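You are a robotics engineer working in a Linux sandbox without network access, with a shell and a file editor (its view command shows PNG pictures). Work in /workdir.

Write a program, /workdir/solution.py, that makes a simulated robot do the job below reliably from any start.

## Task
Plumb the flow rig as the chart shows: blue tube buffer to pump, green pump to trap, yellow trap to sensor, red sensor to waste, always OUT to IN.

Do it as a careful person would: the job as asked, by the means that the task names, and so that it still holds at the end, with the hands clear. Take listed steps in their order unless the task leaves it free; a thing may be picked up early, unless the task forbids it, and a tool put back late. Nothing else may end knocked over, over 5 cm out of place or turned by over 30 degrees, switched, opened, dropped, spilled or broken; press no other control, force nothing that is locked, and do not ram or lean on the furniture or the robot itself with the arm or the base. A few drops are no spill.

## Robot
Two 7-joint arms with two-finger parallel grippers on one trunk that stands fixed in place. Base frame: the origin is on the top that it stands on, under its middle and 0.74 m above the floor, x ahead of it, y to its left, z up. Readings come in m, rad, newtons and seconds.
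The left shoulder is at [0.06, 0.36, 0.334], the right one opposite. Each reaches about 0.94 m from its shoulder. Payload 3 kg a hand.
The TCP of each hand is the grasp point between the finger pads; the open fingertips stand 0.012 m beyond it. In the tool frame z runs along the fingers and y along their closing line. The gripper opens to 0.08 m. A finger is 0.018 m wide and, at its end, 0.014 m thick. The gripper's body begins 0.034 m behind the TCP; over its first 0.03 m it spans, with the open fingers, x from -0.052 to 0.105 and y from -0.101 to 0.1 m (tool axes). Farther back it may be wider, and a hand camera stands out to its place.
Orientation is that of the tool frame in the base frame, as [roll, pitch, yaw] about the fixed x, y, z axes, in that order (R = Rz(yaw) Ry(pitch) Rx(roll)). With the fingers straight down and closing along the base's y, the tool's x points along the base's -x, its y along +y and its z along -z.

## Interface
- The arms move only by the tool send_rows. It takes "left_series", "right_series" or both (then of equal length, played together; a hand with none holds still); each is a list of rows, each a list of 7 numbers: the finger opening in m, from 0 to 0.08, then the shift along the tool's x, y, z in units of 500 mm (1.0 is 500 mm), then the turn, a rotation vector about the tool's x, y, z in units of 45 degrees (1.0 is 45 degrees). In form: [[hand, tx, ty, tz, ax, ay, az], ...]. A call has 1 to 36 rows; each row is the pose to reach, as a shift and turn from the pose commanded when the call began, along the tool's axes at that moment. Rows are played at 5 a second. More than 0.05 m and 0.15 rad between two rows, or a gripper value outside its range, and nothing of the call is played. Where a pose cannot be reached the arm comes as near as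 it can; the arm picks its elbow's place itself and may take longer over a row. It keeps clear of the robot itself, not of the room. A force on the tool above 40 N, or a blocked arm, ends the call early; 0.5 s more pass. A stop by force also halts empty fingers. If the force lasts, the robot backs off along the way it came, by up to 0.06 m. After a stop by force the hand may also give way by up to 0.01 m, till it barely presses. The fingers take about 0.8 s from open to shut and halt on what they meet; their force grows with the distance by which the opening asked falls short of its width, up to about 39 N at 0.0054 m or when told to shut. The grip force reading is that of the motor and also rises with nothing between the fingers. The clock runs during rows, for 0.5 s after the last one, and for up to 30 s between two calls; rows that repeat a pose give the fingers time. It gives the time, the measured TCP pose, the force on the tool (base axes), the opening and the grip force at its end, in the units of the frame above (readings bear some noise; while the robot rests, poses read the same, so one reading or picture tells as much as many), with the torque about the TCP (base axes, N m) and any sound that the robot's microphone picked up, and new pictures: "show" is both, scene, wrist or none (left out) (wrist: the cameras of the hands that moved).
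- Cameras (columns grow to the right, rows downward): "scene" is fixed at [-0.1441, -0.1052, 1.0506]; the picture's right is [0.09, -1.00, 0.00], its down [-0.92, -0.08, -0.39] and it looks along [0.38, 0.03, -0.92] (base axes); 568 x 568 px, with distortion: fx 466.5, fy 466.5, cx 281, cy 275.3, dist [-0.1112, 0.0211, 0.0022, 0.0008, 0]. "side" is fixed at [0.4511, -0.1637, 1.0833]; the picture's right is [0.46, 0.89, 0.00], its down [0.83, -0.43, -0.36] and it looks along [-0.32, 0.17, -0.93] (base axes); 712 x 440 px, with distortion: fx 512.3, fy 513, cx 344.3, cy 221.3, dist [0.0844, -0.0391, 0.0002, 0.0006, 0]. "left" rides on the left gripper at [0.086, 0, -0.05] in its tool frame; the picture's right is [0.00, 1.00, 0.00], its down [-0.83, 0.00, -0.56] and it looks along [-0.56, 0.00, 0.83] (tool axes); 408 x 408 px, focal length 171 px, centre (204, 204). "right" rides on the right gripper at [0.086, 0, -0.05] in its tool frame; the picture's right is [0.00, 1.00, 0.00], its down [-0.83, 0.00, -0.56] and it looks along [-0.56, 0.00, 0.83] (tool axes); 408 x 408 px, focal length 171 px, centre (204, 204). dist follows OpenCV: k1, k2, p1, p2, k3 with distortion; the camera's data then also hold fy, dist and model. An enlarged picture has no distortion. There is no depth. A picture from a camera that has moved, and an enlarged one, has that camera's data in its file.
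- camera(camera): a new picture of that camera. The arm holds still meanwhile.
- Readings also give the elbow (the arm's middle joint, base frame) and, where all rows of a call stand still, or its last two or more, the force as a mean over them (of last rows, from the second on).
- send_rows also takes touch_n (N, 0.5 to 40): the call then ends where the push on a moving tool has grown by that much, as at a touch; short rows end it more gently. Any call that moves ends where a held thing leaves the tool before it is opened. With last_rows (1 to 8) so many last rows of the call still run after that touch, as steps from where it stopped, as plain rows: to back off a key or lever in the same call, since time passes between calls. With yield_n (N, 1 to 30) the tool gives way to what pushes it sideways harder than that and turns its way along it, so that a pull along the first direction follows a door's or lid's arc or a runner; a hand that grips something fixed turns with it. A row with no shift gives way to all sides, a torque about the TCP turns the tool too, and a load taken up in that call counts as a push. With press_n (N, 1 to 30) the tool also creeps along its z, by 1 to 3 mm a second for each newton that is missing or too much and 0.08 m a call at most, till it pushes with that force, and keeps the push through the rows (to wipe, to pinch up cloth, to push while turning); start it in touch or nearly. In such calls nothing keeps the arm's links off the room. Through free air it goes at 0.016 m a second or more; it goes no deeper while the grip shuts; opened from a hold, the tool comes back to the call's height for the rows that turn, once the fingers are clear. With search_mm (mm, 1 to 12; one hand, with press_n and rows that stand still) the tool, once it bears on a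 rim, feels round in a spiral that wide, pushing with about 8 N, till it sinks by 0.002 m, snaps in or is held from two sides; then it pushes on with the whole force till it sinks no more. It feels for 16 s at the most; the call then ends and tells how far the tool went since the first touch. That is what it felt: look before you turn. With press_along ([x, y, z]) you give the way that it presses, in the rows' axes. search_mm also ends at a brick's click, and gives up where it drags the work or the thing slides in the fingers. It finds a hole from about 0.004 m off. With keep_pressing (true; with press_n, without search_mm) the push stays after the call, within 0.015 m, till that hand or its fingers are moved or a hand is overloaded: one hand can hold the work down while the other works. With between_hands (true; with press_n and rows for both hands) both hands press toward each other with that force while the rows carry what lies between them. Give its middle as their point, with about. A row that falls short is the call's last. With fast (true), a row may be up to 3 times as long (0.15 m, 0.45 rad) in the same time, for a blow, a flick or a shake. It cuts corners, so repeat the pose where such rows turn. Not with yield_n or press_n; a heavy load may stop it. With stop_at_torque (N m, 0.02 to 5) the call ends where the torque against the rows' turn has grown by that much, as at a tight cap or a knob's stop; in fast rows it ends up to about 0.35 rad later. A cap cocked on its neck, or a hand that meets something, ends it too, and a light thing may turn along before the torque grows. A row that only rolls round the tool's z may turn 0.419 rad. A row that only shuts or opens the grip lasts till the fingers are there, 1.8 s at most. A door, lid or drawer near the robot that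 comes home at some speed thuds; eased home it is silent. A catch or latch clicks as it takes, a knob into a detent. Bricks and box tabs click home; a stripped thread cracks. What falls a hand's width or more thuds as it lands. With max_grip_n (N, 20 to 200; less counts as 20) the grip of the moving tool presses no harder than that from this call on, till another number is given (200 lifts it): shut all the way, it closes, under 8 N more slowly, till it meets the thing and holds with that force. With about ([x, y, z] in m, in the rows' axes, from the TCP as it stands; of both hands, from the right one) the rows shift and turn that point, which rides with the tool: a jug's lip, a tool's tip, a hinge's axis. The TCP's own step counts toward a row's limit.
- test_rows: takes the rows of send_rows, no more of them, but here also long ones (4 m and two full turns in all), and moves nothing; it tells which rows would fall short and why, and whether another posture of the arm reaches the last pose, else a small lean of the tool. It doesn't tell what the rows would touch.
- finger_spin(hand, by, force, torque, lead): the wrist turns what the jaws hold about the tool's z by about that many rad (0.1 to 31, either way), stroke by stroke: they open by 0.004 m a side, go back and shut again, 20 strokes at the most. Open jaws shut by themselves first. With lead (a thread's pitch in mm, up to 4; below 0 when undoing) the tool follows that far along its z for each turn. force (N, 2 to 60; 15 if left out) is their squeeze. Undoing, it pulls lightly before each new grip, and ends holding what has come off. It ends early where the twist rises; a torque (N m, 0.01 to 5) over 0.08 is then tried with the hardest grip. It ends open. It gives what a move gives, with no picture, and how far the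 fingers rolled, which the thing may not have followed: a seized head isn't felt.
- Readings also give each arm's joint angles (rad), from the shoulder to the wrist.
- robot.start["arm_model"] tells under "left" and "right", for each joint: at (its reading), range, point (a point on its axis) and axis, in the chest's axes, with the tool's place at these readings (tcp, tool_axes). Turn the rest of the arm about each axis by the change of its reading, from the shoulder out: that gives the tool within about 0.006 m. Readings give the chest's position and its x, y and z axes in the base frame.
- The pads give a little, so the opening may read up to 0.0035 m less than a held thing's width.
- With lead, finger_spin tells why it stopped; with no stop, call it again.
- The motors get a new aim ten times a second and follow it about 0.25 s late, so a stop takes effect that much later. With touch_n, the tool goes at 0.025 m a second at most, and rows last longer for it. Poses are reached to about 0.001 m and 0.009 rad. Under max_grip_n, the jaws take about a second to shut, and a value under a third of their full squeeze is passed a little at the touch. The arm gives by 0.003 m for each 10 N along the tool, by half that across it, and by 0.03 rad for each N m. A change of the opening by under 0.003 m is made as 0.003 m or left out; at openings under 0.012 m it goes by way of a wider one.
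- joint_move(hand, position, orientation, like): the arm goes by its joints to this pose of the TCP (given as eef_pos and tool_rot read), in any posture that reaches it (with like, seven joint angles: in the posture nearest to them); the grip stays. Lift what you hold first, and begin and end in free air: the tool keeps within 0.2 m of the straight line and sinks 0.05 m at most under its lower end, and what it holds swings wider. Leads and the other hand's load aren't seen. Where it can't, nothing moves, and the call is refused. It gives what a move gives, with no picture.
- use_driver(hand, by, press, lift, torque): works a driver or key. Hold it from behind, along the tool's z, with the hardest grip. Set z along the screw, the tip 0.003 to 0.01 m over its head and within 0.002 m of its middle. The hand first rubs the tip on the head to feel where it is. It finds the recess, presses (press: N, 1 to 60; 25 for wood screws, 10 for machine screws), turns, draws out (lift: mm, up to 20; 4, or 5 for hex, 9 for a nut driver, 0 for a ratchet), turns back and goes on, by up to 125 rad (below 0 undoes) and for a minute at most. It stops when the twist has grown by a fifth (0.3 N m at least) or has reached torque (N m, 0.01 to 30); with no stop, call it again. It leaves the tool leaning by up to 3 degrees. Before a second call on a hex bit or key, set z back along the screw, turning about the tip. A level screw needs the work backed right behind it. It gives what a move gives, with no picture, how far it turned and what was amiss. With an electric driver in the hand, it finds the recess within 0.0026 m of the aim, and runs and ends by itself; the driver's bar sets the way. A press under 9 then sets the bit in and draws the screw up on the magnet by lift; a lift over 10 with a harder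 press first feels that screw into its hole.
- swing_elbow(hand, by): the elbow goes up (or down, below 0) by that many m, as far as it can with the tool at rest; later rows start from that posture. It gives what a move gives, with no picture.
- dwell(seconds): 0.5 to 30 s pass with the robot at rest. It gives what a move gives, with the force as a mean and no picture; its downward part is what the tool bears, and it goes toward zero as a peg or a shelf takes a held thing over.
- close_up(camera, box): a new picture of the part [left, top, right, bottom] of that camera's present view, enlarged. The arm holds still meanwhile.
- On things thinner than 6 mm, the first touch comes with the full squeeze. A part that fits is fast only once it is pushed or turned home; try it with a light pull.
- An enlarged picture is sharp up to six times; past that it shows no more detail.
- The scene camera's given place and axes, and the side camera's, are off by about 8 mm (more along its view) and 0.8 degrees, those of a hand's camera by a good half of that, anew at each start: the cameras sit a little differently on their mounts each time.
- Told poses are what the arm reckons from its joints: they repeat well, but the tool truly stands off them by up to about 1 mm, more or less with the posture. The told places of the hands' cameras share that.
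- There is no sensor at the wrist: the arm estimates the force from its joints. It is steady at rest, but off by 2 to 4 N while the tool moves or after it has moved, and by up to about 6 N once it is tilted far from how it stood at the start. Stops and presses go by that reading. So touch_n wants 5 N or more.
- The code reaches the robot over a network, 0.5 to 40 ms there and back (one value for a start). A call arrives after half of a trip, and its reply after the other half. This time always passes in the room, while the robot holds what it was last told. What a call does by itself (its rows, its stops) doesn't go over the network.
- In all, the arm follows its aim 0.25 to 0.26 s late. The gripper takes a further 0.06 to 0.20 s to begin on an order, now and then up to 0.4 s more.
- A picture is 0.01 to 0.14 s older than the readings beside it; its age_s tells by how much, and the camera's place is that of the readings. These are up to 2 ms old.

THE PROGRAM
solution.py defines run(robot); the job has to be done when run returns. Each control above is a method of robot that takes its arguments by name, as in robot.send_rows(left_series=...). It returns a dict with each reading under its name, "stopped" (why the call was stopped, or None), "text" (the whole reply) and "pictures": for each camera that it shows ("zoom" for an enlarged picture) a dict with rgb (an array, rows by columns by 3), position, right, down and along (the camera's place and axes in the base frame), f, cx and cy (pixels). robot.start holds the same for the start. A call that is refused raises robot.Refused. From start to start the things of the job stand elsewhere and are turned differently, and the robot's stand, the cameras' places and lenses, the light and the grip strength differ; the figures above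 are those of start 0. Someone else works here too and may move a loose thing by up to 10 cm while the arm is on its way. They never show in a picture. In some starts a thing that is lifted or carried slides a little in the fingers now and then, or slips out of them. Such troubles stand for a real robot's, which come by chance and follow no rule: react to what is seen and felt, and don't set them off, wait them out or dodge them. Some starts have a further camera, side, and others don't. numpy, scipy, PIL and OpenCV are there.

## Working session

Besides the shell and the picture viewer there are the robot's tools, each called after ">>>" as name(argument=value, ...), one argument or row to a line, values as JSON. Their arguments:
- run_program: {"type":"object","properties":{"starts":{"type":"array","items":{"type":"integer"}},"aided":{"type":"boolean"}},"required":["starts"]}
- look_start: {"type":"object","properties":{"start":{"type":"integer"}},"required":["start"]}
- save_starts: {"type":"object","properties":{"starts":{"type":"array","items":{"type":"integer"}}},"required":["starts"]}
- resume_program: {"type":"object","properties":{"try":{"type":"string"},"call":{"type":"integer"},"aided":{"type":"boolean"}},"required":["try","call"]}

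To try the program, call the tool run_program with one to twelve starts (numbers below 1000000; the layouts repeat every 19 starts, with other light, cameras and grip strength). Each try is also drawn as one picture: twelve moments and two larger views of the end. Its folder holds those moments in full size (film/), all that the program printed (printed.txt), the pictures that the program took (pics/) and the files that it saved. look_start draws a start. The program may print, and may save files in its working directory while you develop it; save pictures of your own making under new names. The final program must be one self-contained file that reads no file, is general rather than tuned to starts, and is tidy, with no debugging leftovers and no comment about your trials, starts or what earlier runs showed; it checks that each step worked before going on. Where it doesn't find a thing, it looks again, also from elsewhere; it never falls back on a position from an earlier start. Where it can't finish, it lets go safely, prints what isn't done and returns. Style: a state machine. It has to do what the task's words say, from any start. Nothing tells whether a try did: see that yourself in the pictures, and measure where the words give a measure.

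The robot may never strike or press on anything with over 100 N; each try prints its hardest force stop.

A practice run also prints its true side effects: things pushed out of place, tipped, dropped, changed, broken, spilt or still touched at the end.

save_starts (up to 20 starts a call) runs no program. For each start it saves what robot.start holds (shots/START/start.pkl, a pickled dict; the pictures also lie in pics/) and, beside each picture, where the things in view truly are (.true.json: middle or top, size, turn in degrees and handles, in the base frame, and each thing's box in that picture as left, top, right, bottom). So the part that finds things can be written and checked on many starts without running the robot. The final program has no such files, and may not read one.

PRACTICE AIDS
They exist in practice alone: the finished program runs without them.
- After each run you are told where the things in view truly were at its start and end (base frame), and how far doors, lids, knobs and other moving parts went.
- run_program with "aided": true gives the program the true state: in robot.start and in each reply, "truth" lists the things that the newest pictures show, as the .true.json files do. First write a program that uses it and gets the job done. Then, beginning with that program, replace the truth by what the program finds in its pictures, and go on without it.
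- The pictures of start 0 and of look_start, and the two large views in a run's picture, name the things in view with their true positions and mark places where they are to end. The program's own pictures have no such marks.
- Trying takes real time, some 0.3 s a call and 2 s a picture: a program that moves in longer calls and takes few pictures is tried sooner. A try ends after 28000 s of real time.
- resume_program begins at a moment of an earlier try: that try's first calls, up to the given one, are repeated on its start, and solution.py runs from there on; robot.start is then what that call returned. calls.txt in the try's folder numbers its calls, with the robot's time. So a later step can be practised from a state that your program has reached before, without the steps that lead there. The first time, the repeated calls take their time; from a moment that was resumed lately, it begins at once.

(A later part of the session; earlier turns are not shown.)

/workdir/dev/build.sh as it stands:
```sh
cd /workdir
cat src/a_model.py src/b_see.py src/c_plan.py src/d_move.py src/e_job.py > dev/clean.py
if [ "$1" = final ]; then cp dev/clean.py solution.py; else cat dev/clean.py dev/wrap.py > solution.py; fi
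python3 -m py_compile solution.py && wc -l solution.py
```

```bash
cd /workdir && for r in 063_start2152 063_start2196; do echo == $r; cat runs/$r/printed.txt; grep -n -i -B6 -A3 "stopped.*force\|SETBACK.*force" runs/$r/dev.txt | cut -c1-330 | head -60; done
```

```text
== 063_start2152
All four tubes are plugged in.
0:svtP 1:svtP 2:svtP 3:svtLsvtP 4:svtSsvtFP 5:svtP 6:svtLsvtPI 7:svsvtLsvtSsvtFP
469-    #398 view 69
470-      held (array([ 0. , -0.8,  0.4]), 2) true (array([0.2, 0.3, 0.3]), 3)
471-    #400 580.8 send l  p [ 0.2478 -0.0867  0.0554] [-0.2 32.2  0.2] F [-1.8, 1.2, -1.5] w 0.012 q [ 2.3  0.7 -0.9  2.5 -0.3  0.2  1.8] ey 0.139 
472-PRESS yellow tube in SENSOR IN left
473-    #401 598.3 send l ['press_n'] p [ 0.2586 -0.0873  0.0574] [-1.4 31.2  3.2] F [-7.8, 5.0, -0.6] w 0.012 q [ 2.2  0.6 -0.9  2.5 -0.3  0.2  1.7] ey 0.137 the left tool went since the first touch: [0.004, -0.001, 0.0023]
474-    #402 599.4 send l ['press_n'] p [ 0.2585 -0.0874  0.0573] [-1.2 31.3  3.3] F [-3.7, 5.8, -0.7] w 0.012 q [ 2.2  0.6 -0.9  2.5 -0.3  0.2  1.7] ey 0.137 
475:    #403 601.9 send l ['press_n'] p [ 0.2659 -0.0866  0.0555] [-1.8 30.7  3.4] F [-1.1, 0.7, 0.3] w 0.012 q [ 2.2  0.6 -0.9  2.5 -0.3  0.2  1.7] ey 0.134 heard: snap | stops so far: 1, the hardest at 40 N | stopped in row 10 (left hand): the force on the tool passed its limit at 40 N (the readings are from after the stop); t
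476-    #404 603.0 send l ['press_n'] p [ 0.2659 -0.0866  0.0555] [-1.8 30.6  3.5] F [-4.6, 2.3, 0.4] w 0.012 q [ 2.2  0.6 -0.9  2.5 -0.3  0.2  1.7] ey 0.134 stops so far: 1, the hardest at 40 N
477-    #405 604.8 send l  p [ 0.2659 -0.0866  0.0555] [-1.7 30.7  3.4] F [-0.6, -0.2, -0.2] w 0.032 q [ 2.2  0.6 -0.9  2.5 -0.3  0.2  1.7] ey 0.134 stops so far: 1, the hardest at 40 N
478-    #406 606.3 send l  p [ 0.2473 -0.0876  0.0755] [-1.7 30.7  3.4] F [1.2, 1.5, -1.8] w 0.032 q [ 2.3  0.6 -0.9  2.5 -0.3  0.3  1.7] ey 0.154 stops so far: 1, the hardest at 40 N
== 063_start2196
carry: the tube is caught
carry: stopped in row 1 (left hand): the arm was blocked (arm near the robot's body); the commanded pose is now the measured one
All four tubes are plugged in.
0:svtLvtPRI 1:svtP 2:svtP 3:svtLsvtP 4:svtSsvtFLvtPUHLsvtLsvtP 5:svsvsvssvtP 6:svsvsvsvsvsvsvtFLsvtPUHLvsvtPsvtLvtLvtLsvtLsvtLsvtLsvtLssvsvtLsvtP 7:svsvsvssvtLsvtLvtLsvt!ssvt!LvtPIUHLvtP
176-    #155 view 36
177-      held (array([0.1, 0.4, 0.4]), 2) true (array([-0.6, -0.1,  0.3]), 2)
178-    #157 171.1 send r  p [0.246  0.2249 0.0546] [-0.  28.  -0.4] F [4.5, -0.7, 1.0] w 0.0115 q [ 1.9  0.7 -0.6  2.  -0.2  0.4  1.6] ey -0.0961 
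179-PRESS blue tube in BUFFER OUT right
180-    #158 179.9 send r ['press_n'] p [0.2584 0.2239 0.0536] [ 0.9 26.  -1. ] F [3.8, 0.0, 0.4] w 0.0118 q [ 1.9  0.7 -0.6  2.  -0.2  0.4  1.6] ey -0.0949 the right tool went since the first touch: [0.0042, -0.0003, -0.0011] | stopped in row 3 (right hand): it sank and bears again, or is held from two sides; the commanded pose
181-    #159 181.0 send r ['press_n'] p [0.2585 0.2239 0.0536] [ 1.  25.8 -1.1] F [-6.0, -2.9, 1.1] w 0.0118 q [ 1.9  0.7 -0.6  2.  -0.2  0.4  1.6] ey -0.0949 
182:    #160 183.4 send r ['press_n'] p [0.2629 0.224  0.054 ] [ 1.3 25.1 -1.5] F [1.5, -1.8, -0.2] w 0.0118 q [ 1.8  0.7 -0.6  2.  -0.2  0.4  1.6] ey -0.0949 heard: snap | stops so far: 1, the hardest at 40 N | stopped in row 10 (right hand): the force on the tool passed its limit at 40 N (the readings are from after the stop);
183-    #161 184.5 send r ['press_n'] p [0.263  0.2241 0.0541] [ 1.4 25.  -1.6] F [-6.9, -5.5, 0.4] w 0.0118 q [ 1.8  0.7 -0.6  2.  -0.2  0.5  1.6] ey -0.0949 stops so far: 1, the hardest at 40 N
184-    #162 186.1 send r  p [0.263 0.224 0.054] [ 1.4 24.9 -1.6] F [2.7, -1.3, -1.1] w 0.0317 q [ 1.8  0.7 -0.6  2.  -0.2  0.5  1.6] ey -0.095 stops so far: 1, the hardest at 40 N
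185-    #163 187.8 send r  p [0.2482 0.2254 0.0757] [ 1.4 24.9 -1.6] F [4.1, -1.8, -1.3] w 0.0317 q [ 1.9  0.7 -0.6  2.  -0.2  0.5  1.6] ey -0.107 stops so far: 1, the hardest at 40 N
--
937-    #804 1117.9 send l ['touch_n'] p [ 0.1499 -0.1929  0.0184] [-113.6   12.9   -0. ] F [0.1, 0.6, 0.1] w 0.0399 q [ 1.1  0.6  0.3  2.3 -0.1  0.1 -0.6] ey 0.1289 stops so far: 1, the hardest at 40 N
938-    #805 1119.3 send l  p [ 0.1499 -0.1929  0.0184] [-113.6   12.9   -0. ] F [0.2, 0.7, 0.3] w 0.0115 q [ 1.1  0.6  0.3  2.3 -0.1  0.1 -0.6] ey 0.1289 stops so far: 1, the hardest at 40 N
939-    #806 1121.0 send l ['touch_n'] p [ 0.1522 -0.1879  0.0434] [-113.6   12.9   -0. ] F [1.1, 0.0, -1.6] w 0.0115 q [ 1.1  0.5  0.3  2.3 -0.1  0.1 -0.6] ey 0.146 stops so far: 1, the hardest at 40 N
940-    #807 1122.1 send l  p [ 0.1517 -0.1889  0.0442] [-113.6   12.9   -0. ] F [1.6, -0.5, -1.1] w 0.0115 q [ 1.1  0.5  0.3  2.3 -0.1  0.2 -0.6] ey 0.146 stops so far: 1, the hardest at 40 N
941-CARRY red tube in WASTE IN left
942-      test no: row 2, 3, 4, 5 (row 2: the arm would meet the robot's body; short by 0.039 m and 0.838 rad; another po
943:    #810 1136.8 send l ['touch_n'] p [ 0.2325 -0.18    0.0749] [ 0.  25.1  0.1] F [-0.5, 2.4, 0.3] w 0.0115 q [ 2.1  0.6 -0.7  2.2 -0.   0.4  1.5] ey 0.125 stops so far: 1, the hardest at 40 N | stopped in row 28 (left hand): the force on the tool changed by as much as was asked; the commanded pose now lies on the row's line
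944:    #811 1138.1 send l ['touch_n'] p [ 0.2327 -0.1863  0.075 ] [ 0.  26.7  0.2] F [-0.1, 2.6, -2.3] w 0.0115 q [ 2.1  0.7 -0.8  2.2 -0.   0.4  1.5] ey 0.122 stops so far: 1, the hardest at 40 N | stopped in row 2 (left hand): the force on the tool changed by as much as was asked; the commanded pose now lies on the row's line
945:    #812 1139.4 send l ['touch_n'] p [ 0.2336 -0.1911  0.0739] [-0.1 27.   0.4] F [0.8, 5.9, -0.8] w 0.0113 q [ 2.1  0.7 -0.8  2.2 -0.   0.4  1.5] ey 0.1189 stops so far: 1, the hardest at 40 N | stopped in row 1 (left hand): the force on the tool changed by as much as was asked; the commanded pose now lies on the row's line
946-    #813 1145.3 send l  p [ 0.1581 -0.173   0.0777] [-100.5   13.1   -0.3] F [0.8, -0.9, -0.7] w 0.0115 q [ 1.   0.4  0.3  2.4 -0.2  0.2 -0.3] ey 0.1741 stops so far: 1, the hardest at 40 N
947-    #814 1148.3 send l ['touch_n'] p [ 0.1585 -0.1732  0.0288] [-100.5   13.1   -0.2] F [-0.5, -0.2, 0.3] w 0.0115 q [ 1.1  0.6  0.2  2.3 -0.2  0.1 -0.3] ey 0.1411 stops so far: 1, the hardest at 40 N
948-    #815 1149.4 send l  p [ 0.1585 -0.1732  0.0281] [-100.5   13.1   -0.2] F [0.7, -0.2, 0.1] w 0.0246 q [ 1.1  0.6  0.2  2.3 -0.2  0.1 -0.3] ey 0.1398 stops so far: 1, the hardest at 40 N
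--
1058-TAKE red tube in WASTE IN left
1059-    #900 1296.6 send l ['touch_n'] p [ 0.1322 -0.1487  0.0163] [-108.9   25.9    0. ] F [-0.5, -0.8, -0.9] w 0.0246 q [ 0.9  0.7  0.5  2.5  0.  -0.3 -0.7] ey 0.144 stops so far: 1, the hardest at 40 N
1060-    #901 1297.7 send l  p [ 0.1323 -0.1487  0.0165] [-109.    25.9    0. ] F [-0.1, -0.2, -0.4] w 0.0115 q [ 0.9  0.7  0.5  2.5  0.  -0.3 -0.7] ey 0.1439 stops so far: 1, the hardest at 40 N
1061-    #902 1299.4 send l ['touch_n'] p [ 0.1358 -0.1389  0.0395] [-108.9   25.9    0. ] F [1.6, -0.3, -1.2] w 0.0115 q [ 0.8  0.6  0.5  2.5 -0.  -0.3 -0.7] ey 0.1641 stops so far: 1, the hardest at 40 N
1062-    #903 1300.6 send l  p [ 0.1357 -0.139   0.0403] [-108.9   25.9    0. ] F [1.7, -0.3, -1.5] w 0.0115 q [ 0.8  0.6  0.5  2.5 -0.  -0.3 -0.7] ey 0.164 stops so far: 1, the hardest at 40 N
1063-CARRY red tube in WASTE IN left
1064:    #905 1315.0 send l ['touch_n'] p [ 0.234  -0.1878  0.075 ] [ 0.1 23.9 -0. ] F [1.4, 2.0, -0.6] w 0.0115 q [ 2.2  0.7 -0.8  2.2  0.2  0.4  1.4] ey 0.1198 stops so far: 1, the hardest at 40 N | stopped in row 27 (left hand): the force on the tool changed by as much as was asked; the commanded pose now lies on the row's li
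1065:    #906 1316.2 send l ['touch_n'] p [ 0.2354 -0.1921  0.0747] [-0.4 24.5  0.7] F [0.8, 3.3, -2.2] w 0.0115 q [ 2.2  0.7 -0.8  2.2  0.1  0.4  1.4] ey 0.1181 stops so far: 1, the hardest at 40 N | stopped in row 1 (left hand): the force on the tool changed by as much as was asked; the commanded pose now lies on the row's lin
1066:    #907 1317.5 send l ['touch_n'] p [ 0.2362 -0.196   0.0749] [ 0.  25.3  0.4] F [0.8, 4.1, -1.5] w 0.0115 q [ 2.2  0.7 -0.8  2.1  0.1  0.4  1.4] ey 0.116 stops so far: 1, the hardest at 40 N | stopped in row 1 (left hand): the force on the tool changed by as much as was asked; the commanded pose now lies on the row's line
1067:    #908 1318.7 send l ['touch_n'] p [ 0.2356 -0.2023  0.0755] [-0.4 26.  -0. ] F [0.2, -1.3, 0.1] w 0.0115 q [ 2.1  0.7 -0.8  2.1  0.1  0.4  1.4] ey 0.1141 heard: pop | stops so far: 1, the hardest at 40 N | stopped in row 2 (left hand): the force on the tool changed by as much as was asked; the commanded pose now lies on 
1068-    #909 1319.6 send l ['touch_n'] p [ 0.2356 -0.2048  0.0767] [-0.2 26.4 -0.3] F [0.6, -0.8, -1.0] w 0.0115 q [ 2.2  0.7 -0.8  2.1  0.1  0.4  1.4] ey 0.114 stops so far: 2, the hardest at 40 N | stopped in row 1 (left hand): the arm was blocked (arm near the robot's body); the commanded pose is now the measured one
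1069-  SETBACK stopped in row 1 (left hand): the arm was blocked (arm near the robot's body); the commanded pose is now the measured one
1070-RECOVER red tube in WASTE IN left
--
1256-    #1060 1539.7 send l  p [ 0.1795 -0.1457  0.0136] [-30.1  -0.    0.1] F [1.0, -0.1, -0.2] w 0.0115 q [ 1.3  0.5  0.   2.3 -0.   0.3  0.8] ey 0.132 stops so far: 2, the hardest at 40 N
1257-    #1061 1541.4 send l ['touch_n'] p [ 0.1798 -0.1458  0.0393] [-30.1  -0.    0.2] F [0.2, -0.4, 0.0] w 0.0115 q [ 1.3  0.5  0.   2.3 -0.   0.4  0.8] ey 0.148 stops so far: 2, the hardest at 40 N
1258-    #1062 1542.5 send l  p [ 0.1798 -0.1458  0.0392] [-30.1  -0.    0.1] F [0.2, -0.4, 0.0] w 0.0115 q [ 1.3  0.5  0.   2.3 -0.   0.4  0.8] ey 0.148 stops so far: 2, the hardest at 40 N
1259-LAY_OUT red tube in SENSOR OUT left
1260-    #1065 1549.2 send l ['touch_n'] p [ 0.1674 -0.1113  0.0396] [-105.3    0.1   -0.1] F [0.4, 0.0, 0.0] w 0.0115 q [ 1.1  0.4  0.2  2.4 -0.3  0.3 -0.3] ey 0.17 stops so far: 2, the hardest at 40 N
1261-    #1066 1550.4 send l  p [ 0.1674 -0.1112  0.0397] [-105.2    0.1   -0.2] F [0.3, -0.1, -0.2] w 0.0115 q [ 1.1  0.4  0.2  2.4 -0.3  0.3 -0.3] ey 0.17 stops so far: 2, the hardest at 40 N
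1262:    #1067 1552.3 send l ['touch_n'] p [ 0.1687 -0.1127  0.0182] [-105.2    0.2    0.3] F [1.6, 0.0, 0.3] w 0.0115 q [ 1.1  0.5  0.2  2.4 -0.3  0.3 -0.3] ey 0.1549 stops so far: 2, the hardest at 40 N | stopped in row 7 (left hand): the force on the tool changed by as much as was asked; the commanded pose now lies on the row
1263-    #1068 1553.5 send l  p [ 0.1687 -0.1127  0.018 ] [-105.2    0.2    0.3] F [1.4, 0.3, -0.1] w 0.0225 q [ 1.1  0.5  0.2  2.4 -0.3  0.3 -0.3] ey 0.1549 stops so far: 2, the hardest at 40 N
1264-    #1069 1555.2 send l  p [ 0.1682 -0.1122  0.0418] [-105.2    0.3    0.3] F [0.0, -0.9, -0.1] w 0.0225 q [ 1.1  0.4  0.2  2.4 -0.3  0.3 -0.3] ey 0.1709 stops so far: 2, the hardest at 40 N
1265-  end [ 0.1696 -0.105   0.0065]
```

```bash
cd /workdir && sh dev/build.sh final && awk 'length>100' solution.py | wc -l && cp solution.py dev/final_064.py && cp -r src src_064 && md5sum solution.py
```

```text
1941 solution.py
0
c18627db0f4cbaee8a538b72a1b69b57  solution.py
```

>>> run_program(
  starts=[3012,3013,3014,3015,3016,3017,3018,3019,3020,3021,3022,3023],
)

```text
start 3012: the program ran to its end; ended at 773 s after 529 calls; force stops 0; side effects: none; picture: runs/064_start3012/film.png
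truly, at the start (base frame, m): yellow tube middle [0.155, 0.105, 0.003]; yellow connector middle [0.225, 0.185, 0.007], turned -56.0 degrees; yellow connector middle [0.255, 0.145, 0.007], turned -55.0 degrees; red tube middle [0.072, 0.091, 0.005]; red connector middle [0.177, 0.071, 0.007], turned -110.0 degrees; red connector middle [0.165, 0.057, 0.007], turned -97.0 degrees; blue tube middle [0.123, -0.019, 0.003]; blue connector middle [0.221, -0.057, 0.007], turned -122.0 degrees; blue connector middle [0.195, -0.099, 0.007], turned -127.0 degrees; green tube middle [0.141, -0.197, 0.003]; green connector middle [0.248, -0.203, 0.007], turned -106.0 degrees; green connector middle [0.234, -0.251, 0.007], turned -106.0 degrees; plumbing chart middle [0.514, 0.004, 0.133], turned -90.0 degrees
truly, at the end (base frame, m): yellow tube middle [0.176, 0.002, 0.026]; yellow connector middle [0.269, 0.086, 0.047], turned -90.0 degrees; yellow connector middle [0.269, -0.086, 0.047], turned -90.0 degrees; red tube middle [0.171, -0.184, 0.022]; red connector middle [0.269, -0.138, 0.047], turned -90.0 degrees; red connector middle [0.269, -0.224, 0.047], turned -90.0 degrees; blue tube middle [0.18, 0.125, 0.024]; blue connector middle [0.269, 0.224, 0.047], turned -90.0 degrees; blue connector middle [0.268, 0.026, 0.046], turned -89.0 degrees; green tube middle [0.175, 0.056, 0.025]; green connector middle [0.269, 0.138, 0.047], turned -90.0 degrees; green connector middle [0.269, -0.026, 0.047], turned -90.0 degrees
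All four tubes are plugged in.

start 3013: the program ran to its end; ended at 802 s after 598 calls; force stops 0; side effects: none; picture: runs/064_start3013/film.png
truly, at the start (base frame, m): yellow tube middle [0.096, 0.152, 0.005]; yellow connector middle [0.165, 0.233, 0.007], turned -54.0 degrees; yellow connector middle [0.194, 0.194, 0.007], turned -53.0 degrees; red tube middle [0.105, 0.141, 0.005]; red connector middle [0.204, 0.102, 0.007], turned -126.0 degrees; red connector middle [0.174, 0.059, 0.007], turned -125.0 degrees; blue tube middle [0.058, -0.087, 0.004]; blue connector middle [0.14, -0.018, 0.007], turned -63.0 degrees; blue connector middle [0.162, -0.063, 0.007], turned -63.0 degrees; green tube middle [0.14, -0.117, 0.003]; green connector middle [0.246, -0.13, 0.007], turned -110.0 degrees; green connector middle [0.229, -0.177, 0.007], turned -110.0 degrees; plumbing chart middle [0.508, -0.004, 0.133], turned -91.0 degrees
truly, at the end (base frame, m): yellow tube middle [0.179, 0.004, 0.025]; yellow connector middle [0.269, 0.086, 0.047], turned -90.0 degrees; yellow connector middle [0.269, -0.086, 0.047], turned -90.0 degrees; red tube middle [0.17, -0.182, 0.026]; red connector middle [0.269, -0.224, 0.047], turned 90.0 degrees; red connector middle [0.269, -0.138, 0.047], turned 90.0 degrees; blue tube middle [0.18, 0.125, 0.025]; blue connector middle [0.269, 0.224, 0.047], turned -90.0 degrees; blue connector middle [0.269, 0.026, 0.047], turned -90.0 degrees; green tube middle [0.175, 0.056, 0.026]; green connector middle [0.269, 0.138, 0.047], turned -90.0 degrees; green connector middle [0.269, -0.026, 0.047], turned -90.0 degrees
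All four tubes are plugged in.

start 3014: the program ran to its end; ended at 821 s after 573 calls; force stops 0; side effects: none; picture: runs/064_start3014/film.png
truly, at the start (base frame, m): yellow tube middle [0.109, 0.169, 0.003]; yellow connector middle [0.215, 0.185, 0.007], turned -95.0 degrees; yellow connector middle [0.21, 0.135, 0.007], turned -95.0 degrees; red tube middle [0.14, 0.003, 0.003]; red connector middle [0.217, 0.077, 0.007], turned -60.0 degrees; red connector middle [0.242, 0.033, 0.007], turned -60.0 degrees; blue tube middle [0.079, -0.122, 0.003]; blue connector middle [0.154, -0.046, 0.007], turned -58.0 degrees; blue connector middle [0.18, -0.088, 0.007], turned -58.0 degrees; green tube middle [0.135, -0.218, 0.003]; green connector middle [0.24, -0.234, 0.007], turned -112.0 degrees; green connector middle [0.221, -0.28, 0.007], turned -112.0 degrees; plumbing chart middle [0.514, 0.0, 0.133], turned -87.0 degrees
truly, at the end (base frame, m): yellow tube middle [0.176, 0.003, 0.026]; yellow connector middle [0.269, 0.086, 0.047], turned -90.0 degrees; yellow connector middle [0.269, -0.086, 0.047], turned -90.0 degrees; red tube middle [0.172, -0.184, 0.021]; red connector middle [0.269, -0.138, 0.047], turned -90.0 degrees; red connector middle [0.269, -0.224, 0.047], turned -89.0 degrees; blue tube middle [0.18, 0.125, 0.024]; blue connector middle [0.269, 0.224, 0.047], turned -90.0 degrees; blue connector middle [0.269, 0.026, 0.047], turned -90.0 degrees; green tube middle [0.175, 0.056, 0.025]; green connector middle [0.269, 0.138, 0.047], turned -90.0 degrees; green connector middle [0.269, -0.026, 0.047], turned -90.0 degrees
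hover: the hand doesn't get over the connector
hover: the hand doesn't get over the connector
All four tubes are plugged in.

start 3015: the program ran to its end; ended at 742 s after 500 calls; force stops 0; side effects: none; picture: runs/064_start3015/film.png
truly, at the start (base frame, m): yellow tube middle [0.151, 0.178, 0.003]; yellow connector middle [0.254, 0.206, 0.007], turned -88.0 degrees; yellow connector middle [0.255, 0.156, 0.007], turned -88.0 degrees; red tube middle [0.149, 0.007, 0.003]; red connector middle [0.229, 0.076, 0.007], turned -69.0 degrees; red connector middle [0.257, 0.026, 0.007], turned -66.0 degrees; blue tube middle [0.142, -0.011, 0.006]; blue connector middle [0.25, -0.016, 0.007], turned -104.0 degrees; blue connector middle [0.233, -0.063, 0.007], turned -105.0 degrees; green tube middle [0.084, -0.134, 0.003]; green connector middle [0.188, -0.158, 0.007], turned -117.0 degrees; green connector middle [0.166, -0.203, 0.007], turned -117.0 degrees; plumbing chart middle [0.528, -0.038, 0.133], turned -91.0 degrees
truly, at the end (base frame, m): yellow tube middle [0.176, -0.002, 0.026]; yellow connector middle [0.269, 0.086, 0.047], turned -90.0 degrees; yellow connector middle [0.269, -0.086, 0.047], turned -90.0 degrees; red tube middle [0.172, -0.178, 0.023]; red connector middle [0.269, -0.138, 0.047], turned -90.0 degrees; red connector middle [0.269, -0.224, 0.047], turned -90.0 degrees; blue tube middle [0.181, 0.126, 0.024]; blue connector middle [0.269, 0.224, 0.047], turned -90.0 degrees; blue connector middle [0.269, 0.026, 0.047], turned -90.0 degrees; green tube middle [0.175, 0.056, 0.025]; green connector middle [0.269, 0.138, 0.047], turned -90.0 degrees; green connector middle [0.269, -0.026, 0.047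], turned -90.0 degrees
All four tubes are plugged in.

start 3016: the program ran to its end; ended at 852 s after 559 calls; force stops 1, the hardest at 40 N; side effects: none; picture: runs/064_start3016/film.png
truly, at the start (base frame, m): yellow tube middle [0.08, 0.19, 0.004]; yellow connector middle [0.175, 0.243, 0.007], turned -72.0 degrees; yellow connector middle [0.182, 0.199, 0.007], turned -70.0 degrees; red tube middle [0.123, 0.137, 0.004]; red connector middle [0.222, 0.161, 0.007], turned -95.0 degrees; red connector middle [0.23, 0.109, 0.007], turned -91.0 degrees; blue tube middle [0.067, -0.118, 0.003]; blue connector middle [0.151, -0.053, 0.007], turned -66.0 degrees; blue connector middle [0.172, -0.099, 0.007], turned -66.0 degrees; green tube middle [0.137, -0.152, 0.003]; green connector middle [0.239, -0.11, 0.007], turned -95.0 degrees; green connector middle [0.235, -0.16, 0.007], turned -95.0 degrees; plumbing chart middle [0.507, -0.003, 0.133], turned -91.0 degrees
truly, at the end (base frame, m): yellow tube middle [0.177, 0.005, 0.024]; yellow connector middle [0.269, 0.086, 0.047], turned -90.0 degrees; yellow connector middle [0.269, -0.086, 0.047], turned -90.0 degrees; red tube middle [0.17, -0.183, 0.025]; red connector middle [0.269, -0.224, 0.047], turned 90.0 degrees; red connector middle [0.269, -0.138, 0.047], turned 90.0 degrees; blue tube middle [0.18, 0.124, 0.025]; blue connector middle [0.269, 0.224, 0.047], turned -90.0 degrees; blue connector middle [0.269, 0.026, 0.047], turned -90.0 degrees; green tube middle [0.176, 0.046, 0.025]; green connector middle [0.269, 0.138, 0.047], turned -89.0 degrees; green connector middle [0.269, -0.026, 0.047], turned -90.0 degrees
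stow: stopped in row 6 (right hand): the held thing left the tool; the commanded pose is now the measured one
All four tubes are plugged in.

start 3017: the program ran to its end; ended at 1100 s after 859 calls; force stops 0; side effects: none; picture: runs/064_start3017/film.png
truly, at the start (base frame, m): yellow tube middle [0.134, 0.146, 0.005]; yellow connector middle [0.229, 0.199, 0.007], turned -73.0 degrees; yellow connector middle [0.238, 0.149, 0.007], turned -74.0 degrees; red tube middle [0.099, 0.075, 0.004]; red connector middle [0.2, 0.053, 0.007], turned -118.0 degrees; red connector middle [0.185, 0.009, 0.007], turned -115.0 degrees; blue tube middle [0.121, -0.09, 0.003]; blue connector middle [0.228, -0.082, 0.007], turned -99.0 degrees; blue connector middle [0.22, -0.132, 0.007], turned -99.0 degrees; green tube middle [0.009, -0.2, 0.003]; green connector middle [0.096, -0.139, 0.007], turned -69.0 degrees; green connector middle [0.114, -0.186, 0.007], turned -69.0 degrees; plumbing chart middle [0.526, 0.012, 0.133], turned -89.0 degrees
truly, at the end (base frame, m): yellow tube middle [0.2, -0.005, 0.039]; yellow connector middle [0.269, 0.086, 0.047], turned -94.0 degrees; yellow connector middle [0.269, -0.086, 0.047], turned -93.0 degrees; red tube middle [0.172, -0.189, 0.021]; red connector middle [0.268, -0.138, 0.046], turned -90.0 degrees; red connector middle [0.269, -0.224, 0.047], turned -90.0 degrees; blue tube middle [0.18, 0.125, 0.026]; blue connector middle [0.269, 0.224, 0.047], turned -90.0 degrees; blue connector middle [0.269, 0.026, 0.047], turned -90.0 degrees; green tube middle [0.175, 0.056, 0.025]; green connector middle [0.269, 0.138, 0.047], turned -90.0 degrees; green connector middle [0.269, -0.026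, 0.047], turned -90.0 degrees
seek: the hand doesn't come up
seek: the hand doesn't come up
seek: the hand doesn't come up
seek: the hand doesn't come up
seek: the hand doesn't come up
seek: the hand doesn't come up
seek: the hand doesn't come up
seek: the hand doesn't come up
seek: the hand doesn't come up
seek: the hand doesn't come up
seek: the hand doesn't come up
seek: the hand doesn't come up
seek: the hand doesn't come up
All four tubes are plugged in.

start 3018: the program ran to its end; ended at 721 s after 512 calls; force stops 0; side effects: none; picture: runs/064_start3018/film.png
truly, at the start (base frame, m): yellow tube middle [0.077, 0.197, 0.004]; yellow connector middle [0.174, 0.243, 0.007], turned -77.0 degrees; yellow connector middle [0.181, 0.2, 0.007], turned -75.0 degrees; red tube middle [0.144, 0.163, 0.003]; red connector middle [0.25, 0.175, 0.007], turned -96.0 degrees; red connector middle [0.244, 0.126, 0.007], turned -97.0 degrees; blue tube middle [0.117, 0.069, 0.003]; blue connector middle [0.223, 0.057, 0.007], turned -110.0 degrees; blue connector middle [0.206, 0.01, 0.007], turned -110.0 degrees; green tube middle [0.137, -0.192, 0.003]; green connector middle [0.243, -0.196, 0.007], turned -106.0 degrees; green connector middle [0.23, -0.244, 0.007], turned -106.0 degrees; plumbing chart middle [0.517, 0.011, 0.133], turned -86.0 degrees
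truly, at the end (base frame, m): yellow tube middle [0.178, 0.006, 0.023]; yellow connector middle [0.269, 0.086, 0.047], turned -90.0 degrees; yellow connector middle [0.269, -0.085, 0.047], turned -92.0 degrees; red tube middle [0.171, -0.183, 0.023]; red connector middle [0.269, -0.138, 0.047], turned -90.0 degrees; red connector middle [0.269, -0.224, 0.047], turned -90.0 degrees; blue tube middle [0.18, 0.126, 0.024]; blue connector middle [0.269, 0.224, 0.047], turned -90.0 degrees; blue connector middle [0.269, 0.026, 0.047], turned -90.0 degrees; green tube middle [0.175, 0.056, 0.025]; green connector middle [0.269, 0.138, 0.047], turned -90.0 degrees; green connector middle [0.269, -0.026, 0.046], turned -89.0 degrees
All four tubes are plugged in.

start 3019: the program ran to its end; ended at 777 s after 515 calls; force stops 0; side effects: none; picture: runs/064_start3019/film.png
truly, at the start (base frame, m): yellow tube middle [0.062, 0.147, 0.003]; yellow connector middle [0.135, 0.224, 0.007], turned -57.0 degrees; yellow connector middle [0.162, 0.182, 0.007], turned -57.0 degrees; red tube middle [0.157, 0.076, 0.003]; red connector middle [0.262, 0.062, 0.007], turned -111.0 degrees; red connector middle [0.244, 0.015, 0.007], turned -111.0 degrees; blue tube middle [0.154, -0.076, 0.003]; blue connector middle [0.25, -0.03, 0.007], turned -78.0 degrees; blue connector middle [0.26, -0.079, 0.007], turned -78.0 degrees; green tube middle [0.076, -0.188, 0.003]; green connector middle [0.162, -0.125, 0.007], turned -67.0 degrees; green connector middle [0.181, -0.171, 0.007], turned -67.0 degrees; plumbing chart middle [0.512, -0.054, 0.133], turned -90.0 degrees
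truly, at the end (base frame, m): yellow tube middle [0.178, 0.004, 0.022]; yellow connector middle [0.269, 0.086, 0.047], turned -90.0 degrees; yellow connector middle [0.269, -0.086, 0.047], turned -90.0 degrees; red tube middle [0.171, -0.181, 0.022]; red connector middle [0.269, -0.138, 0.047], turned -91.0 degrees; red connector middle [0.269, -0.224, 0.047], turned -90.0 degrees; blue tube middle [0.18, 0.125, 0.025]; blue connector middle [0.269, 0.224, 0.047], turned -90.0 degrees; blue connector middle [0.269, 0.026, 0.047], turned -90.0 degrees; green tube middle [0.174, 0.057, 0.025]; green connector middle [0.269, 0.138, 0.047], turned -90.0 degrees; green connector middle [0.269, -0.026, 0.047], turned -91.0 degrees
All four tubes are plugged in.

start 3020: the program ran to its end; ended at 1113 s after 743 calls; force stops 0; side effects: none; picture: runs/064_start3020/film.png
truly, at the start (base frame, m): yellow tube middle [0.019, 0.139, 0.003]; yellow connector middle [0.117, 0.181, 0.007], turned -80.0 degrees; yellow connector middle [0.125, 0.132, 0.007], turned -80.0 degrees; red tube middle [0.145, 0.04, 0.003]; red connector middle [0.222, 0.113, 0.007], turned -60.0 degrees; red connector middle [0.247, 0.07, 0.007], turned -60.0 degrees; blue tube middle [0.076, -0.116, 0.004]; blue connector middle [0.146, -0.036, 0.006], turned -55.0 degrees; blue connector middle [0.175, -0.077, 0.007], turned -55.0 degrees; green tube middle [0.107, -0.163, 0.004]; green connector middle [0.207, -0.201, 0.007], turned -124.0 degrees; green connector middle [0.179, -0.242, 0.007], turned -124.0 degrees; plumbing chart middle [0.517, -0.01, 0.133], turned -93.0 degrees
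truly, at the end (base frame, m): yellow tube middle [0.175, 0.006, 0.028]; yellow connector middle [0.269, 0.086, 0.047], turned -90.0 degrees; yellow connector middle [0.269, -0.086, 0.047], turned -92.0 degrees; red tube middle [0.171, -0.182, 0.023]; red connector middle [0.269, -0.138, 0.047], turned -90.0 degrees; red connector middle [0.269, -0.224, 0.047], turned -90.0 degrees; blue tube middle [0.18, 0.122, 0.025]; blue connector middle [0.269, 0.224, 0.047], turned -90.0 degrees; blue connector middle [0.269, 0.026, 0.047], turned -91.0 degrees; green tube middle [0.177, 0.051, 0.032]; green connector middle [0.269, 0.138, 0.047], turned -90.0 degrees; green connector middle [0.269, -0.026, 0.047], turned -90.0 degrees
All four tubes are plugged in.

start 3021: the program ran to its end; ended at 801 s after 541 calls; force stops 0; side effects: none; picture: runs/064_start3021/film.png
truly, at the start (base frame, m): yellow tube middle [0.148, 0.188, 0.003]; yellow connector middle [0.249, 0.223, 0.007], turned -84.0 degrees; yellow connector middle [0.254, 0.173, 0.007], turned -84.0 degrees; red tube middle [0.149, 0.017, 0.003]; red connector middle [0.247, 0.064, 0.007], turned -75.0 degrees; red connector middle [0.253, 0.018, 0.007], turned -75.0 degrees; blue tube middle [0.14, -0.062, 0.003]; blue connector middle [0.248, -0.047, 0.007], turned -92.0 degrees; blue connector middle [0.239, -0.093, 0.007], turned -94.0 degrees; green tube middle [0.035, -0.101, 0.004]; green connector middle [0.134, -0.059, 0.007], turned -80.0 degrees; green connector middle [0.141, -0.112, 0.007], turned -82.0 degrees; plumbing chart middle [0.519, 0.045, 0.133], turned -86.0 degrees
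truly, at the end (base frame, m): yellow tube middle [0.178, 0.005, 0.024]; yellow connector middle [0.269, 0.086, 0.047], turned -90.0 degrees; yellow connector middle [0.269, -0.086, 0.047], turned -91.0 degrees; red tube middle [0.172, -0.186, 0.021]; red connector middle [0.269, -0.138, 0.047], turned -89.0 degrees; red connector middle [0.269, -0.224, 0.047], turned -90.0 degrees; blue tube middle [0.18, 0.124, 0.024]; blue connector middle [0.269, 0.224, 0.047], turned -89.0 degrees; blue connector middle [0.269, 0.026, 0.047], turned -90.0 degrees; green tube middle [0.175, 0.056, 0.025]; green connector middle [0.269, 0.138, 0.047], turned -90.0 degrees; green connector middle [0.269, -0.026, 0.047], turned -90.0 degrees
All four tubes are plugged in.

start 3022: the program ran to its end; ended at 830 s after 550 calls; force stops 0; side effects: none; picture: runs/064_start3022/film.png
truly, at the start (base frame, m): yellow tube middle [0.069, 0.117, 0.004]; yellow connector middle [0.142, 0.193, 0.007], turned -60.0 degrees; yellow connector middle [0.17, 0.155, 0.007], turned -57.0 degrees; red tube middle [0.132, 0.077, 0.003]; red connector middle [0.232, 0.041, 0.007], turned -123.0 degrees; red connector middle [0.204, -0.001, 0.007], turned -123.0 degrees; blue tube middle [0.156, -0.051, 0.003]; blue connector middle [0.26, -0.076, 0.007], turned -117.0 degrees; blue connector middle [0.237, -0.121, 0.007], turned -117.0 degrees; green tube middle [0.113, -0.227, 0.003]; green connector middle [0.215, -0.199, 0.007], turned -88.0 degrees; green connector middle [0.217, -0.249, 0.007], turned -88.0 degrees; plumbing chart middle [0.517, -0.031, 0.133], turned -88.0 degrees
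truly, at the end (base frame, m): yellow tube middle [0.177, 0.001, 0.024]; yellow connector middle [0.269, 0.086, 0.047], turned -90.0 degrees; yellow connector middle [0.269, -0.086, 0.047], turned -90.0 degrees; red tube middle [0.172, -0.185, 0.021]; red connector middle [0.269, -0.138, 0.047], turned -90.0 degrees; red connector middle [0.269, -0.224, 0.047], turned -90.0 degrees; blue tube middle [0.18, 0.125, 0.025]; blue connector middle [0.269, 0.224, 0.047], turned -89.0 degrees; blue connector middle [0.269, 0.026, 0.046], turned -89.0 degrees; green tube middle [0.175, 0.057, 0.025]; green connector middle [0.269, 0.138, 0.047], turned -90.0 degrees; green connector middle [0.269, -0.026, 0.047], turned -91.0 degrees
All four tubes are plugged in.

start 3023: the program ran to its end; ended at 707 s after 467 calls; force stops 0; side effects: none; picture: runs/064_start3023/film.png
truly, at the start (base frame, m): yellow tube middle [0.024, 0.2, 0.003]; yellow connector middle [0.131, 0.192, 0.007], turned -108.0 degrees; yellow connector middle [0.115, 0.144, 0.007], turned -108.0 degrees; red tube middle [0.125, 0.005, 0.005]; red connector middle [0.214, 0.067, 0.007], turned -71.0 degrees; red connector middle [0.231, 0.014, 0.007], turned -70.0 degrees; blue tube middle [0.137, 0.01, 0.004]; blue connector middle [0.238, -0.027, 0.006], turned -124.0 degrees; blue connector middle [0.209, -0.068, 0.006], turned -123.0 degrees; green tube middle [0.059, -0.181, 0.003]; green connector middle [0.162, -0.155, 0.007], turned -90.0 degrees; green connector middle [0.163, -0.205, 0.007], turned -90.0 degrees; plumbing chart middle [0.522, -0.006, 0.133], turned -88.0 degrees
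truly, at the end (base frame, m): yellow tube middle [0.176, 0.001, 0.026]; yellow connector middle [0.269, 0.086, 0.047], turned -90.0 degrees; yellow connector middle [0.269, -0.086, 0.047], turned -89.0 degrees; red tube middle [0.171, -0.183, 0.022]; red connector middle [0.269, -0.138, 0.047], turned -90.0 degrees; red connector middle [0.269, -0.224, 0.047], turned -90.0 degrees; blue tube middle [0.18, 0.125, 0.024]; blue connector middle [0.269, 0.224, 0.047], turned -90.0 degrees; blue connector middle [0.269, 0.026, 0.047], turned -90.0 degrees; green tube middle [0.175, 0.056, 0.025]; green connector middle [0.269, 0.138, 0.047], turned -90.0 degrees; green connector middle [0.269, -0.026, 0.047], turned -90.0 degrees
All four tubes are plugged in.
```

View /workdir/runs/064_start3017/film.png

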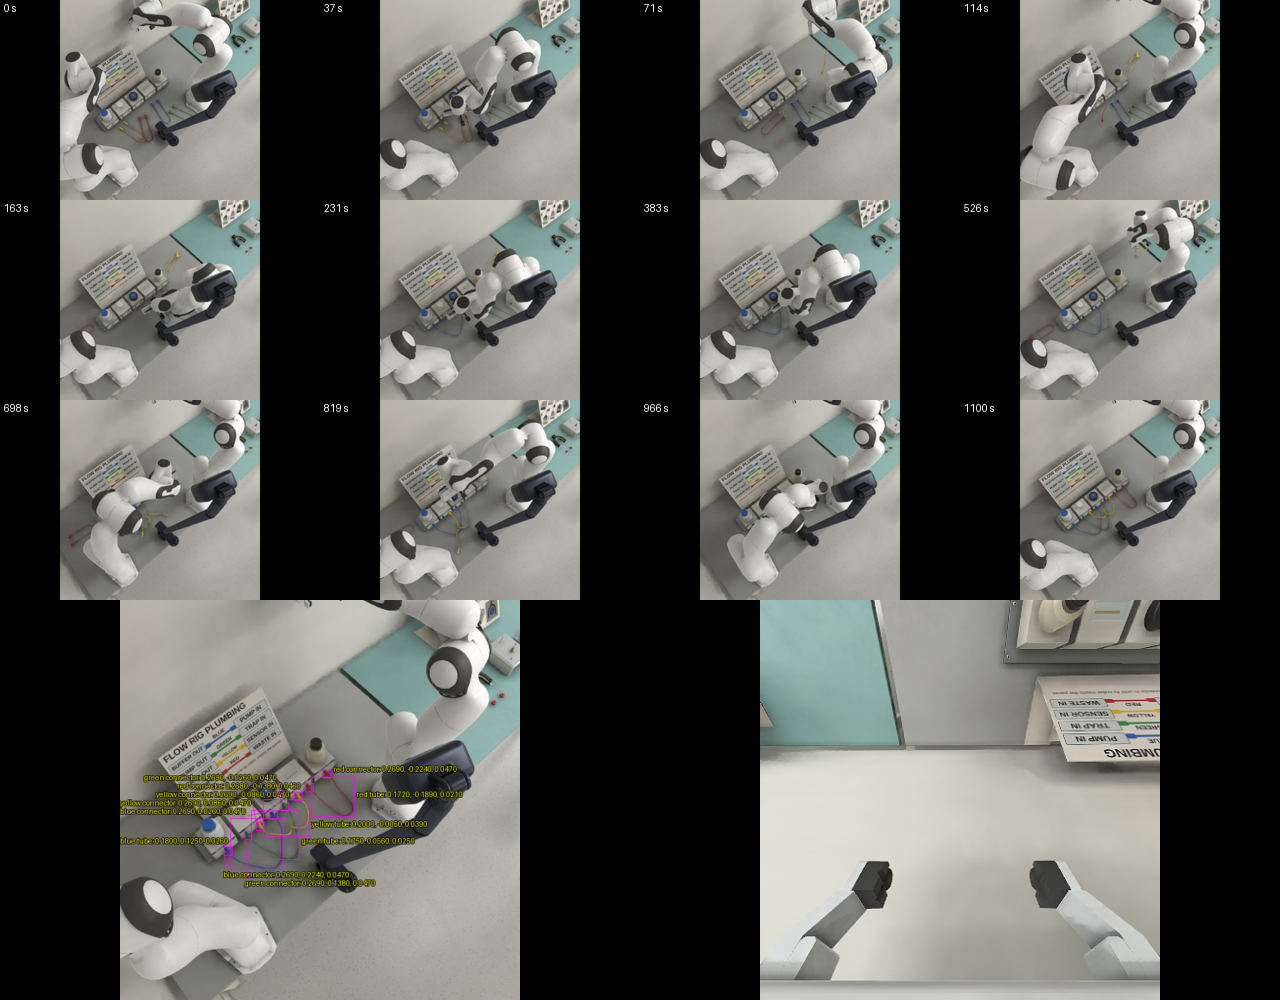

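```bash
cd /workdir && ls runs/064_start3017 runs/064_start3017/film; ls runs/064_start3017/pics | wc -l; head -5 runs/064_start3017/calls.txt | cut -c1-250; grep -n "joint_move" runs/064_start3017/calls.txt | cut -c1-200
```

```text
runs/064_start3017:
calls.txt
film
film.png
pics
printed.txt
solution.py

runs/064_start3017/film:
00_0s.png
01_37s.png
02_71s.png
03_114s.png
04_163s.png
05_231s.png
06_383s.png
07_526s.png
08_698s.png
09_819s.png
10_966s.png
11_1100s.png
282
1 3.0 s send_rows
2 4.3 s joint_move
3 6.6 s send_rows
4 9.1 s joint_move
5 11.3 s joint_move
2:2 4.3 s joint_move
4:4 9.1 s joint_move
5:5 11.3 s joint_move
22:22 27.2 s joint_move
23:23 29.4 s joint_move
59:59 65.5 s joint_move
60:60 67.0 s joint_move
61:61 69.2 s joint_move
62:62 71.2 s joint_move
63:63 73.9 s joint_move
70:70 88.4 s joint_move
71:71 90.6 s joint_move
93:93 115.5 s joint_move
94:94 116.9 s joint_move
95:95 119.0 s joint_move
96:96 121.0 s joint_move
97:97 123.7 s joint_move
104:104 138.5 s joint_move
105:105 140.8 s joint_move
111:111 147.0 s joint_move
112:112 149.2 s joint_move
141:141 202.0 s joint_move
175:175 251.6 s joint_move
265:265 396.9 s joint_move
271:271 403.1 s joint_move
272:272 406.7 s joint_move
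291:291 432.5 s joint_move
292:292 434.4 s joint_move
293:293 436.0 s joint_move
317:317 472.8 s joint_move
318:318 475.7 s joint_move
345:345 495.9 s joint_move
346:346 498.8 s joint_move
376:376 520.0 s joint_move
377:377 522.9 s joint_move
409:409 563.8 s joint_move
410:410 565.7 s joint_move
411:411 567.3 s joint_move
426:426 599.5 s joint_move
427:427 601.8 s joint_move
579:579 688.5 s joint_move
640:640 777.2 s joint_move
646:646 783.4 s joint_move
647:647 786.3 s joint_move
699:699 870.3 s joint_move
700:700 873.2 s joint_move
734:734 922.5 s joint_move
735:735 926.0 s joint_move
754:754 951.7 s joint_move
755:755 953.7 s joint_move
756:756 955.2 s joint_move
757:757 956.9 s joint_move
758:758 958.6 s joint_move
859:859 1100.1 s joint_move
```

```bash
cd /workdir && sed -n 425,582p runs/064_start3017/calls.txt | awk '{printf "%s:%s:%s ", $1,$2,substr($4,1,4)} END{print ""}'; ls runs/064_start3017/pics | tail -12; cat src/c_plan.py | sed -n 1,110p
```

```text
425:596.4:send 426:599.5:join 427:601.8:join 428:601.8:test 429:603.5:send 430:603.5:clos 431:603.6:test 432:605.1:send 433:605.1:clos 434:605.2:test 435:606.9:send 436:606.9:clos 437:609.5:test 438:609.5:test 439:611.6:send 440:611.7:clos 441:615.2:send 442:616.5:send 443:618.2:send 444:619.3:send 445:620.1:test 446:620.1:test 447:629.3:send 448:630.5:send 449:632.4:send 450:633.5:send 451:635.2:send 452:635.2:test 453:635.3:test 454:635.3:test 455:635.3:test 456:640.2:send 457:640.9:send 458:642.4:send 459:643.3:send 460:644.0:send 461:644.1:test 462:644.1:test 463:644.1:test 464:644.1:test 465:644.2:test 466:644.2:test 467:644.9:send 468:645.9:send 469:647.0:send 470:647.7:send 471:647.7:test 472:647.8:test 473:647.8:test 474:647.8:test 475:647.8:test 476:647.9:test 477:648.6:send 478:649.5:send 479:650.5:send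 480:651.5:send 481:651.6:test 482:651.6:test 483:651.6:test 484:651.6:test 485:651.6:test 486:651.7:test 487:652.4:send 488:653.4:send 489:654.3:send 490:655.0:send 491:655.0:test 492:655.1:test 493:655.1:test 494:655.1:test 495:655.1:test 496:655.2:test 497:655.9:send 498:656.8:send 499:657.8:send 500:658.5:send 501:658.5:test 502:658.5:test 503:658.6:test 504:658.6:test 505:658.6:test 506:658.6:test 507:659.4:send 508:660.3:send 509:661.2:send 510:662.0:send 511:662.0:test 512:662.0:test 513:662.0:test 514:662.1:test 515:662.1:test 516:662.1:test 517:662.9:send 518:663.8:send 519:664.7:send 520:665.4:send 521:665.4:test 522:665.5:test 523:665.5:test 524:665.5:test 525:665.5:test 526:665.6:test 527:666.3:send 528:667.2:send 529:668.2:send 530:668.9:send 531:668.9:test 532:668.9:test 533:669.0:test 534:669.0:test 535:669.0:test 536:669.0:test 537:669.8:send 538:670.7:send 539:671.6:send 540:672.4:send 541:672.4:test 542:672.4:test 543:672.4:test 544:672.5:test 545:672.5:test 546:672.5:test 547:673.3:send 548:674.2:send 549:675.1:send 550:675.8:send 551:675.9:test 552:675.9:test 553:675.9:test 554:675.9:test 555:676.0:test 556:676.0:test 557:676.7:send 558:677.6:send 559:678.6:send 560:679.3:send 561:679.3:test 562:679.3:test 563:679.4:test 564:679.4:test 565:679.4:test 566:679.4:test 567:680.2:send 568:681.1:send 569:682.0:send 570:682.7:send 571:682.8:test 572:682.8:test 573:682.8:test 574:682.9:test 575:682.9:test 576:682.9:test 577:683.6:send 578:684.6:send 579:688.5:join 580:688.5:test 581:690.1:send 582:690.1:came 
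888_zoom.json
888_zoom.png
892_zoom.json
892_zoom.png
895_zoom.json
895_zoom.png
907_zoom.json
907_zoom.png
910_zoom.json
910_zoom.png
913_zoom.json
913_zoom.png
# ---------------------------------------------------------------------------------------------
# Planning grips
# ---------------------------------------------------------------------------------------------

PLUG_SPOT = -0.007  # where along a connector it is held for plugging
MOST_LEAN = 36.0
SHOULDER = np.array([0.06, 0.36, 0.334])  # the left one
HOVER = 0.04
PAD_HALF, PAD_TIP, PAD_THICKNESS = 0.009, 0.012, 0.014
EMPTY_WIDTH = 0.0015  # the most that the shut jaws read with nothing between them
STIFF_LENGTH = 0.06  # so much tube turns with the hand; the rest trails like a rope
WRIST_BACK = 0.21  # from the tool's point to the wrist
# Level shifts, forward and sideways, at which the fingers may come down beside a hanging tube.
SIDESTEPS = grid(0.008 * np.arange(-4, 5), 0.006 * np.arange(-5, 6), [0.0]).reshape(-1, 3)

# Points on the underside of the hand's body, its sensor box, its camera and the wrist (tool axes).
_ACROSS = np.linspace(-0.1, 0.1, 21)
_ROUND = np.array([attitude(yaw)[:, 0] for yaw in range(0, 360, 30)])
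HAND_BODY = np.concatenate([points.reshape(-1, 3) for points in (
    grid([-0.019, 0.0, 0.019], _ACROSS, [-0.034]), grid([-0.03, 0.03], _ACROSS[::2], [-0.07]),
    grid([-0.052], [-0.016, 0.0, 0.016], [-0.049, -0.086]),
    grid([0.0975], [-0.02, 0.0, 0.02], [-0.055]), grid([0.074, 0.109], [-0.02, 0.02], [-0.07]),
    0.045 * _ROUND - 0.107 * UP, 0.055 * _ROUND - 0.16 * UP, 0.075 * _ROUND - WRIST_BACK * UP)])


def hand_points(pose, opening):
    sides = np.array([-1.0, 1.0])
    faces = np.outer(sides, opening / 2 + np.array([0, PAD_THICKNESS])).ravel()
    tips = grid(PAD_HALF * sides, faces, [PAD_TIP, -0.005])
    roots = grid(0.011 * sides, sides * (opening / 2 + 0.026), [-0.03])
    return pose.place(np.concatenate([tips.reshape(-1, 3), roots.reshape(-1, 3), HAND_BODY]))


def lowest_height(axes):
    """The height of the tool's point at which the fingertips just clear the table."""
    return PAD_TIP * abs(axes[2, 2]) + PAD_HALF * abs(axes[2, 0]) + 0.0008


def trunk_gap(pose, side):
    """How much room the trunk leaves the wrist of the arm on that side, up to what is ample."""
    x, y, _ = pose.drawn_back(WRIST_BACK).position
    return min(x + 0.6 * max(abs(side * y + 0.03) - 0.05, 0.0), 0.15)


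def about_shoulder(side, **turn):
    """The move that turns things about the shoulder on that side."""
    shoulder = Pose(SHOULDER * [1, side, 1], np.eye(3))
    return shoulder @ Pose(np.zeros(3), attitude(**turn)) @ shoulder.inverse()


def strain(pose, side):
    """The cost of a pose near the limits of the arm on that side; infinite well beyond them."""
    tilt = pitch_of(-pose.axes[:, 0])
    if in_siding(pose.position):  # the arm stands as before the rig, but a quarter turn further out
        if side * pose.position[1] < 0.0 or tilt > 15.0:  # tilting swings the elbow to the wall
            return np.inf
        pose = about_shoulder(side, yaw=-90.0 * side) @ pose
    wrist, hand = (pose.drawn_back(back).position * [1, side, 1] for back in (WRIST_BACK, 0.11))
    yaw = side * heading_of(-pose.axes[:, 0])
    folded = 0.26 + 0.0005 * max(tilt, 0.0)
    leeway = min(np.linalg.norm((wrist - SHOULDER)[:2]) - folded,  # the elbow folds no further
                 np.linalg.norm((hand - SHOULDER * [1, -1, 1])[:2]) - 0.195,  # the other arm's foot
                 np.linalg.norm(hand[:2]) - 0.13,  # the trunk
                 wrist[0] + 0.4 * wrist[1] - 0.0018 * yaw - 0.02)  # the hand turns no further
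    if leeway < -0.04:
        return np.inf
    return (60.0 * max(0.025 - leeway, 0.0) + 15.0 * (0.15 - trunk_gap(pose, side))
            + 0.015 * max(abs(yaw) - 35.0, 0.0))


def intrusion(points, radii, half_x, half_y, bottom):
    """How far balls at these points (tool axes) reach into a box that comes down to bottom."""
    x, y, z = np.moveaxis(points, -1, 0)
    inside = np.minimum.reduce([half_x - np.abs(x), half_y - np.abs(y), bottom - z]) + radii
    return inside.max(axis=-1, initial=0.0)


@dataclass
class Grip:
    """A way to take hold of a connector, or of its tube at the distance -spot behind it."""
    port: Port
    connector: Connector
    spot: float
    point: np.ndarray
    pose: Pose
    opening: float
    held: Pose  # of the connector in the tool's frame, once the jaws have turned it into line
    cost: float = 0.0
    fit_to_plug: bool = False
    presses: int = 0
    sidestep: np.ndarray = field(default_factory=lambda: np.zeros(3))

    @property
    def crest(self):
        """The height at which the fingertips pass over what is to be gripped."""
        return self.point[2] + (COLLAR[2] if self.on_collar else RELIEF[2]) + 0.0015

    @property
    def way_in(self):
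        """Poses that lead down at the sidestep, level to above the grip, and down to it."""
        rise = self.crest + lowest_height(self.pose.axes) - self.pose.position[2]
        near = self.pose.drawn_back(rise / -self.pose.axes[2, 2])
        slide = [near.shifted(self.sidestep), near] if self.sidestep.any() else []
        return [self.pose.drawn_back(HOVER).shifted(self.sidestep), *slide, self.pose]

    @property
    def on_collar(self):
        return self.spot > RELIEF[0]

    @property
```

```bash
cd /workdir && sh dev/build.sh
```

```text
2028 solution.py
```

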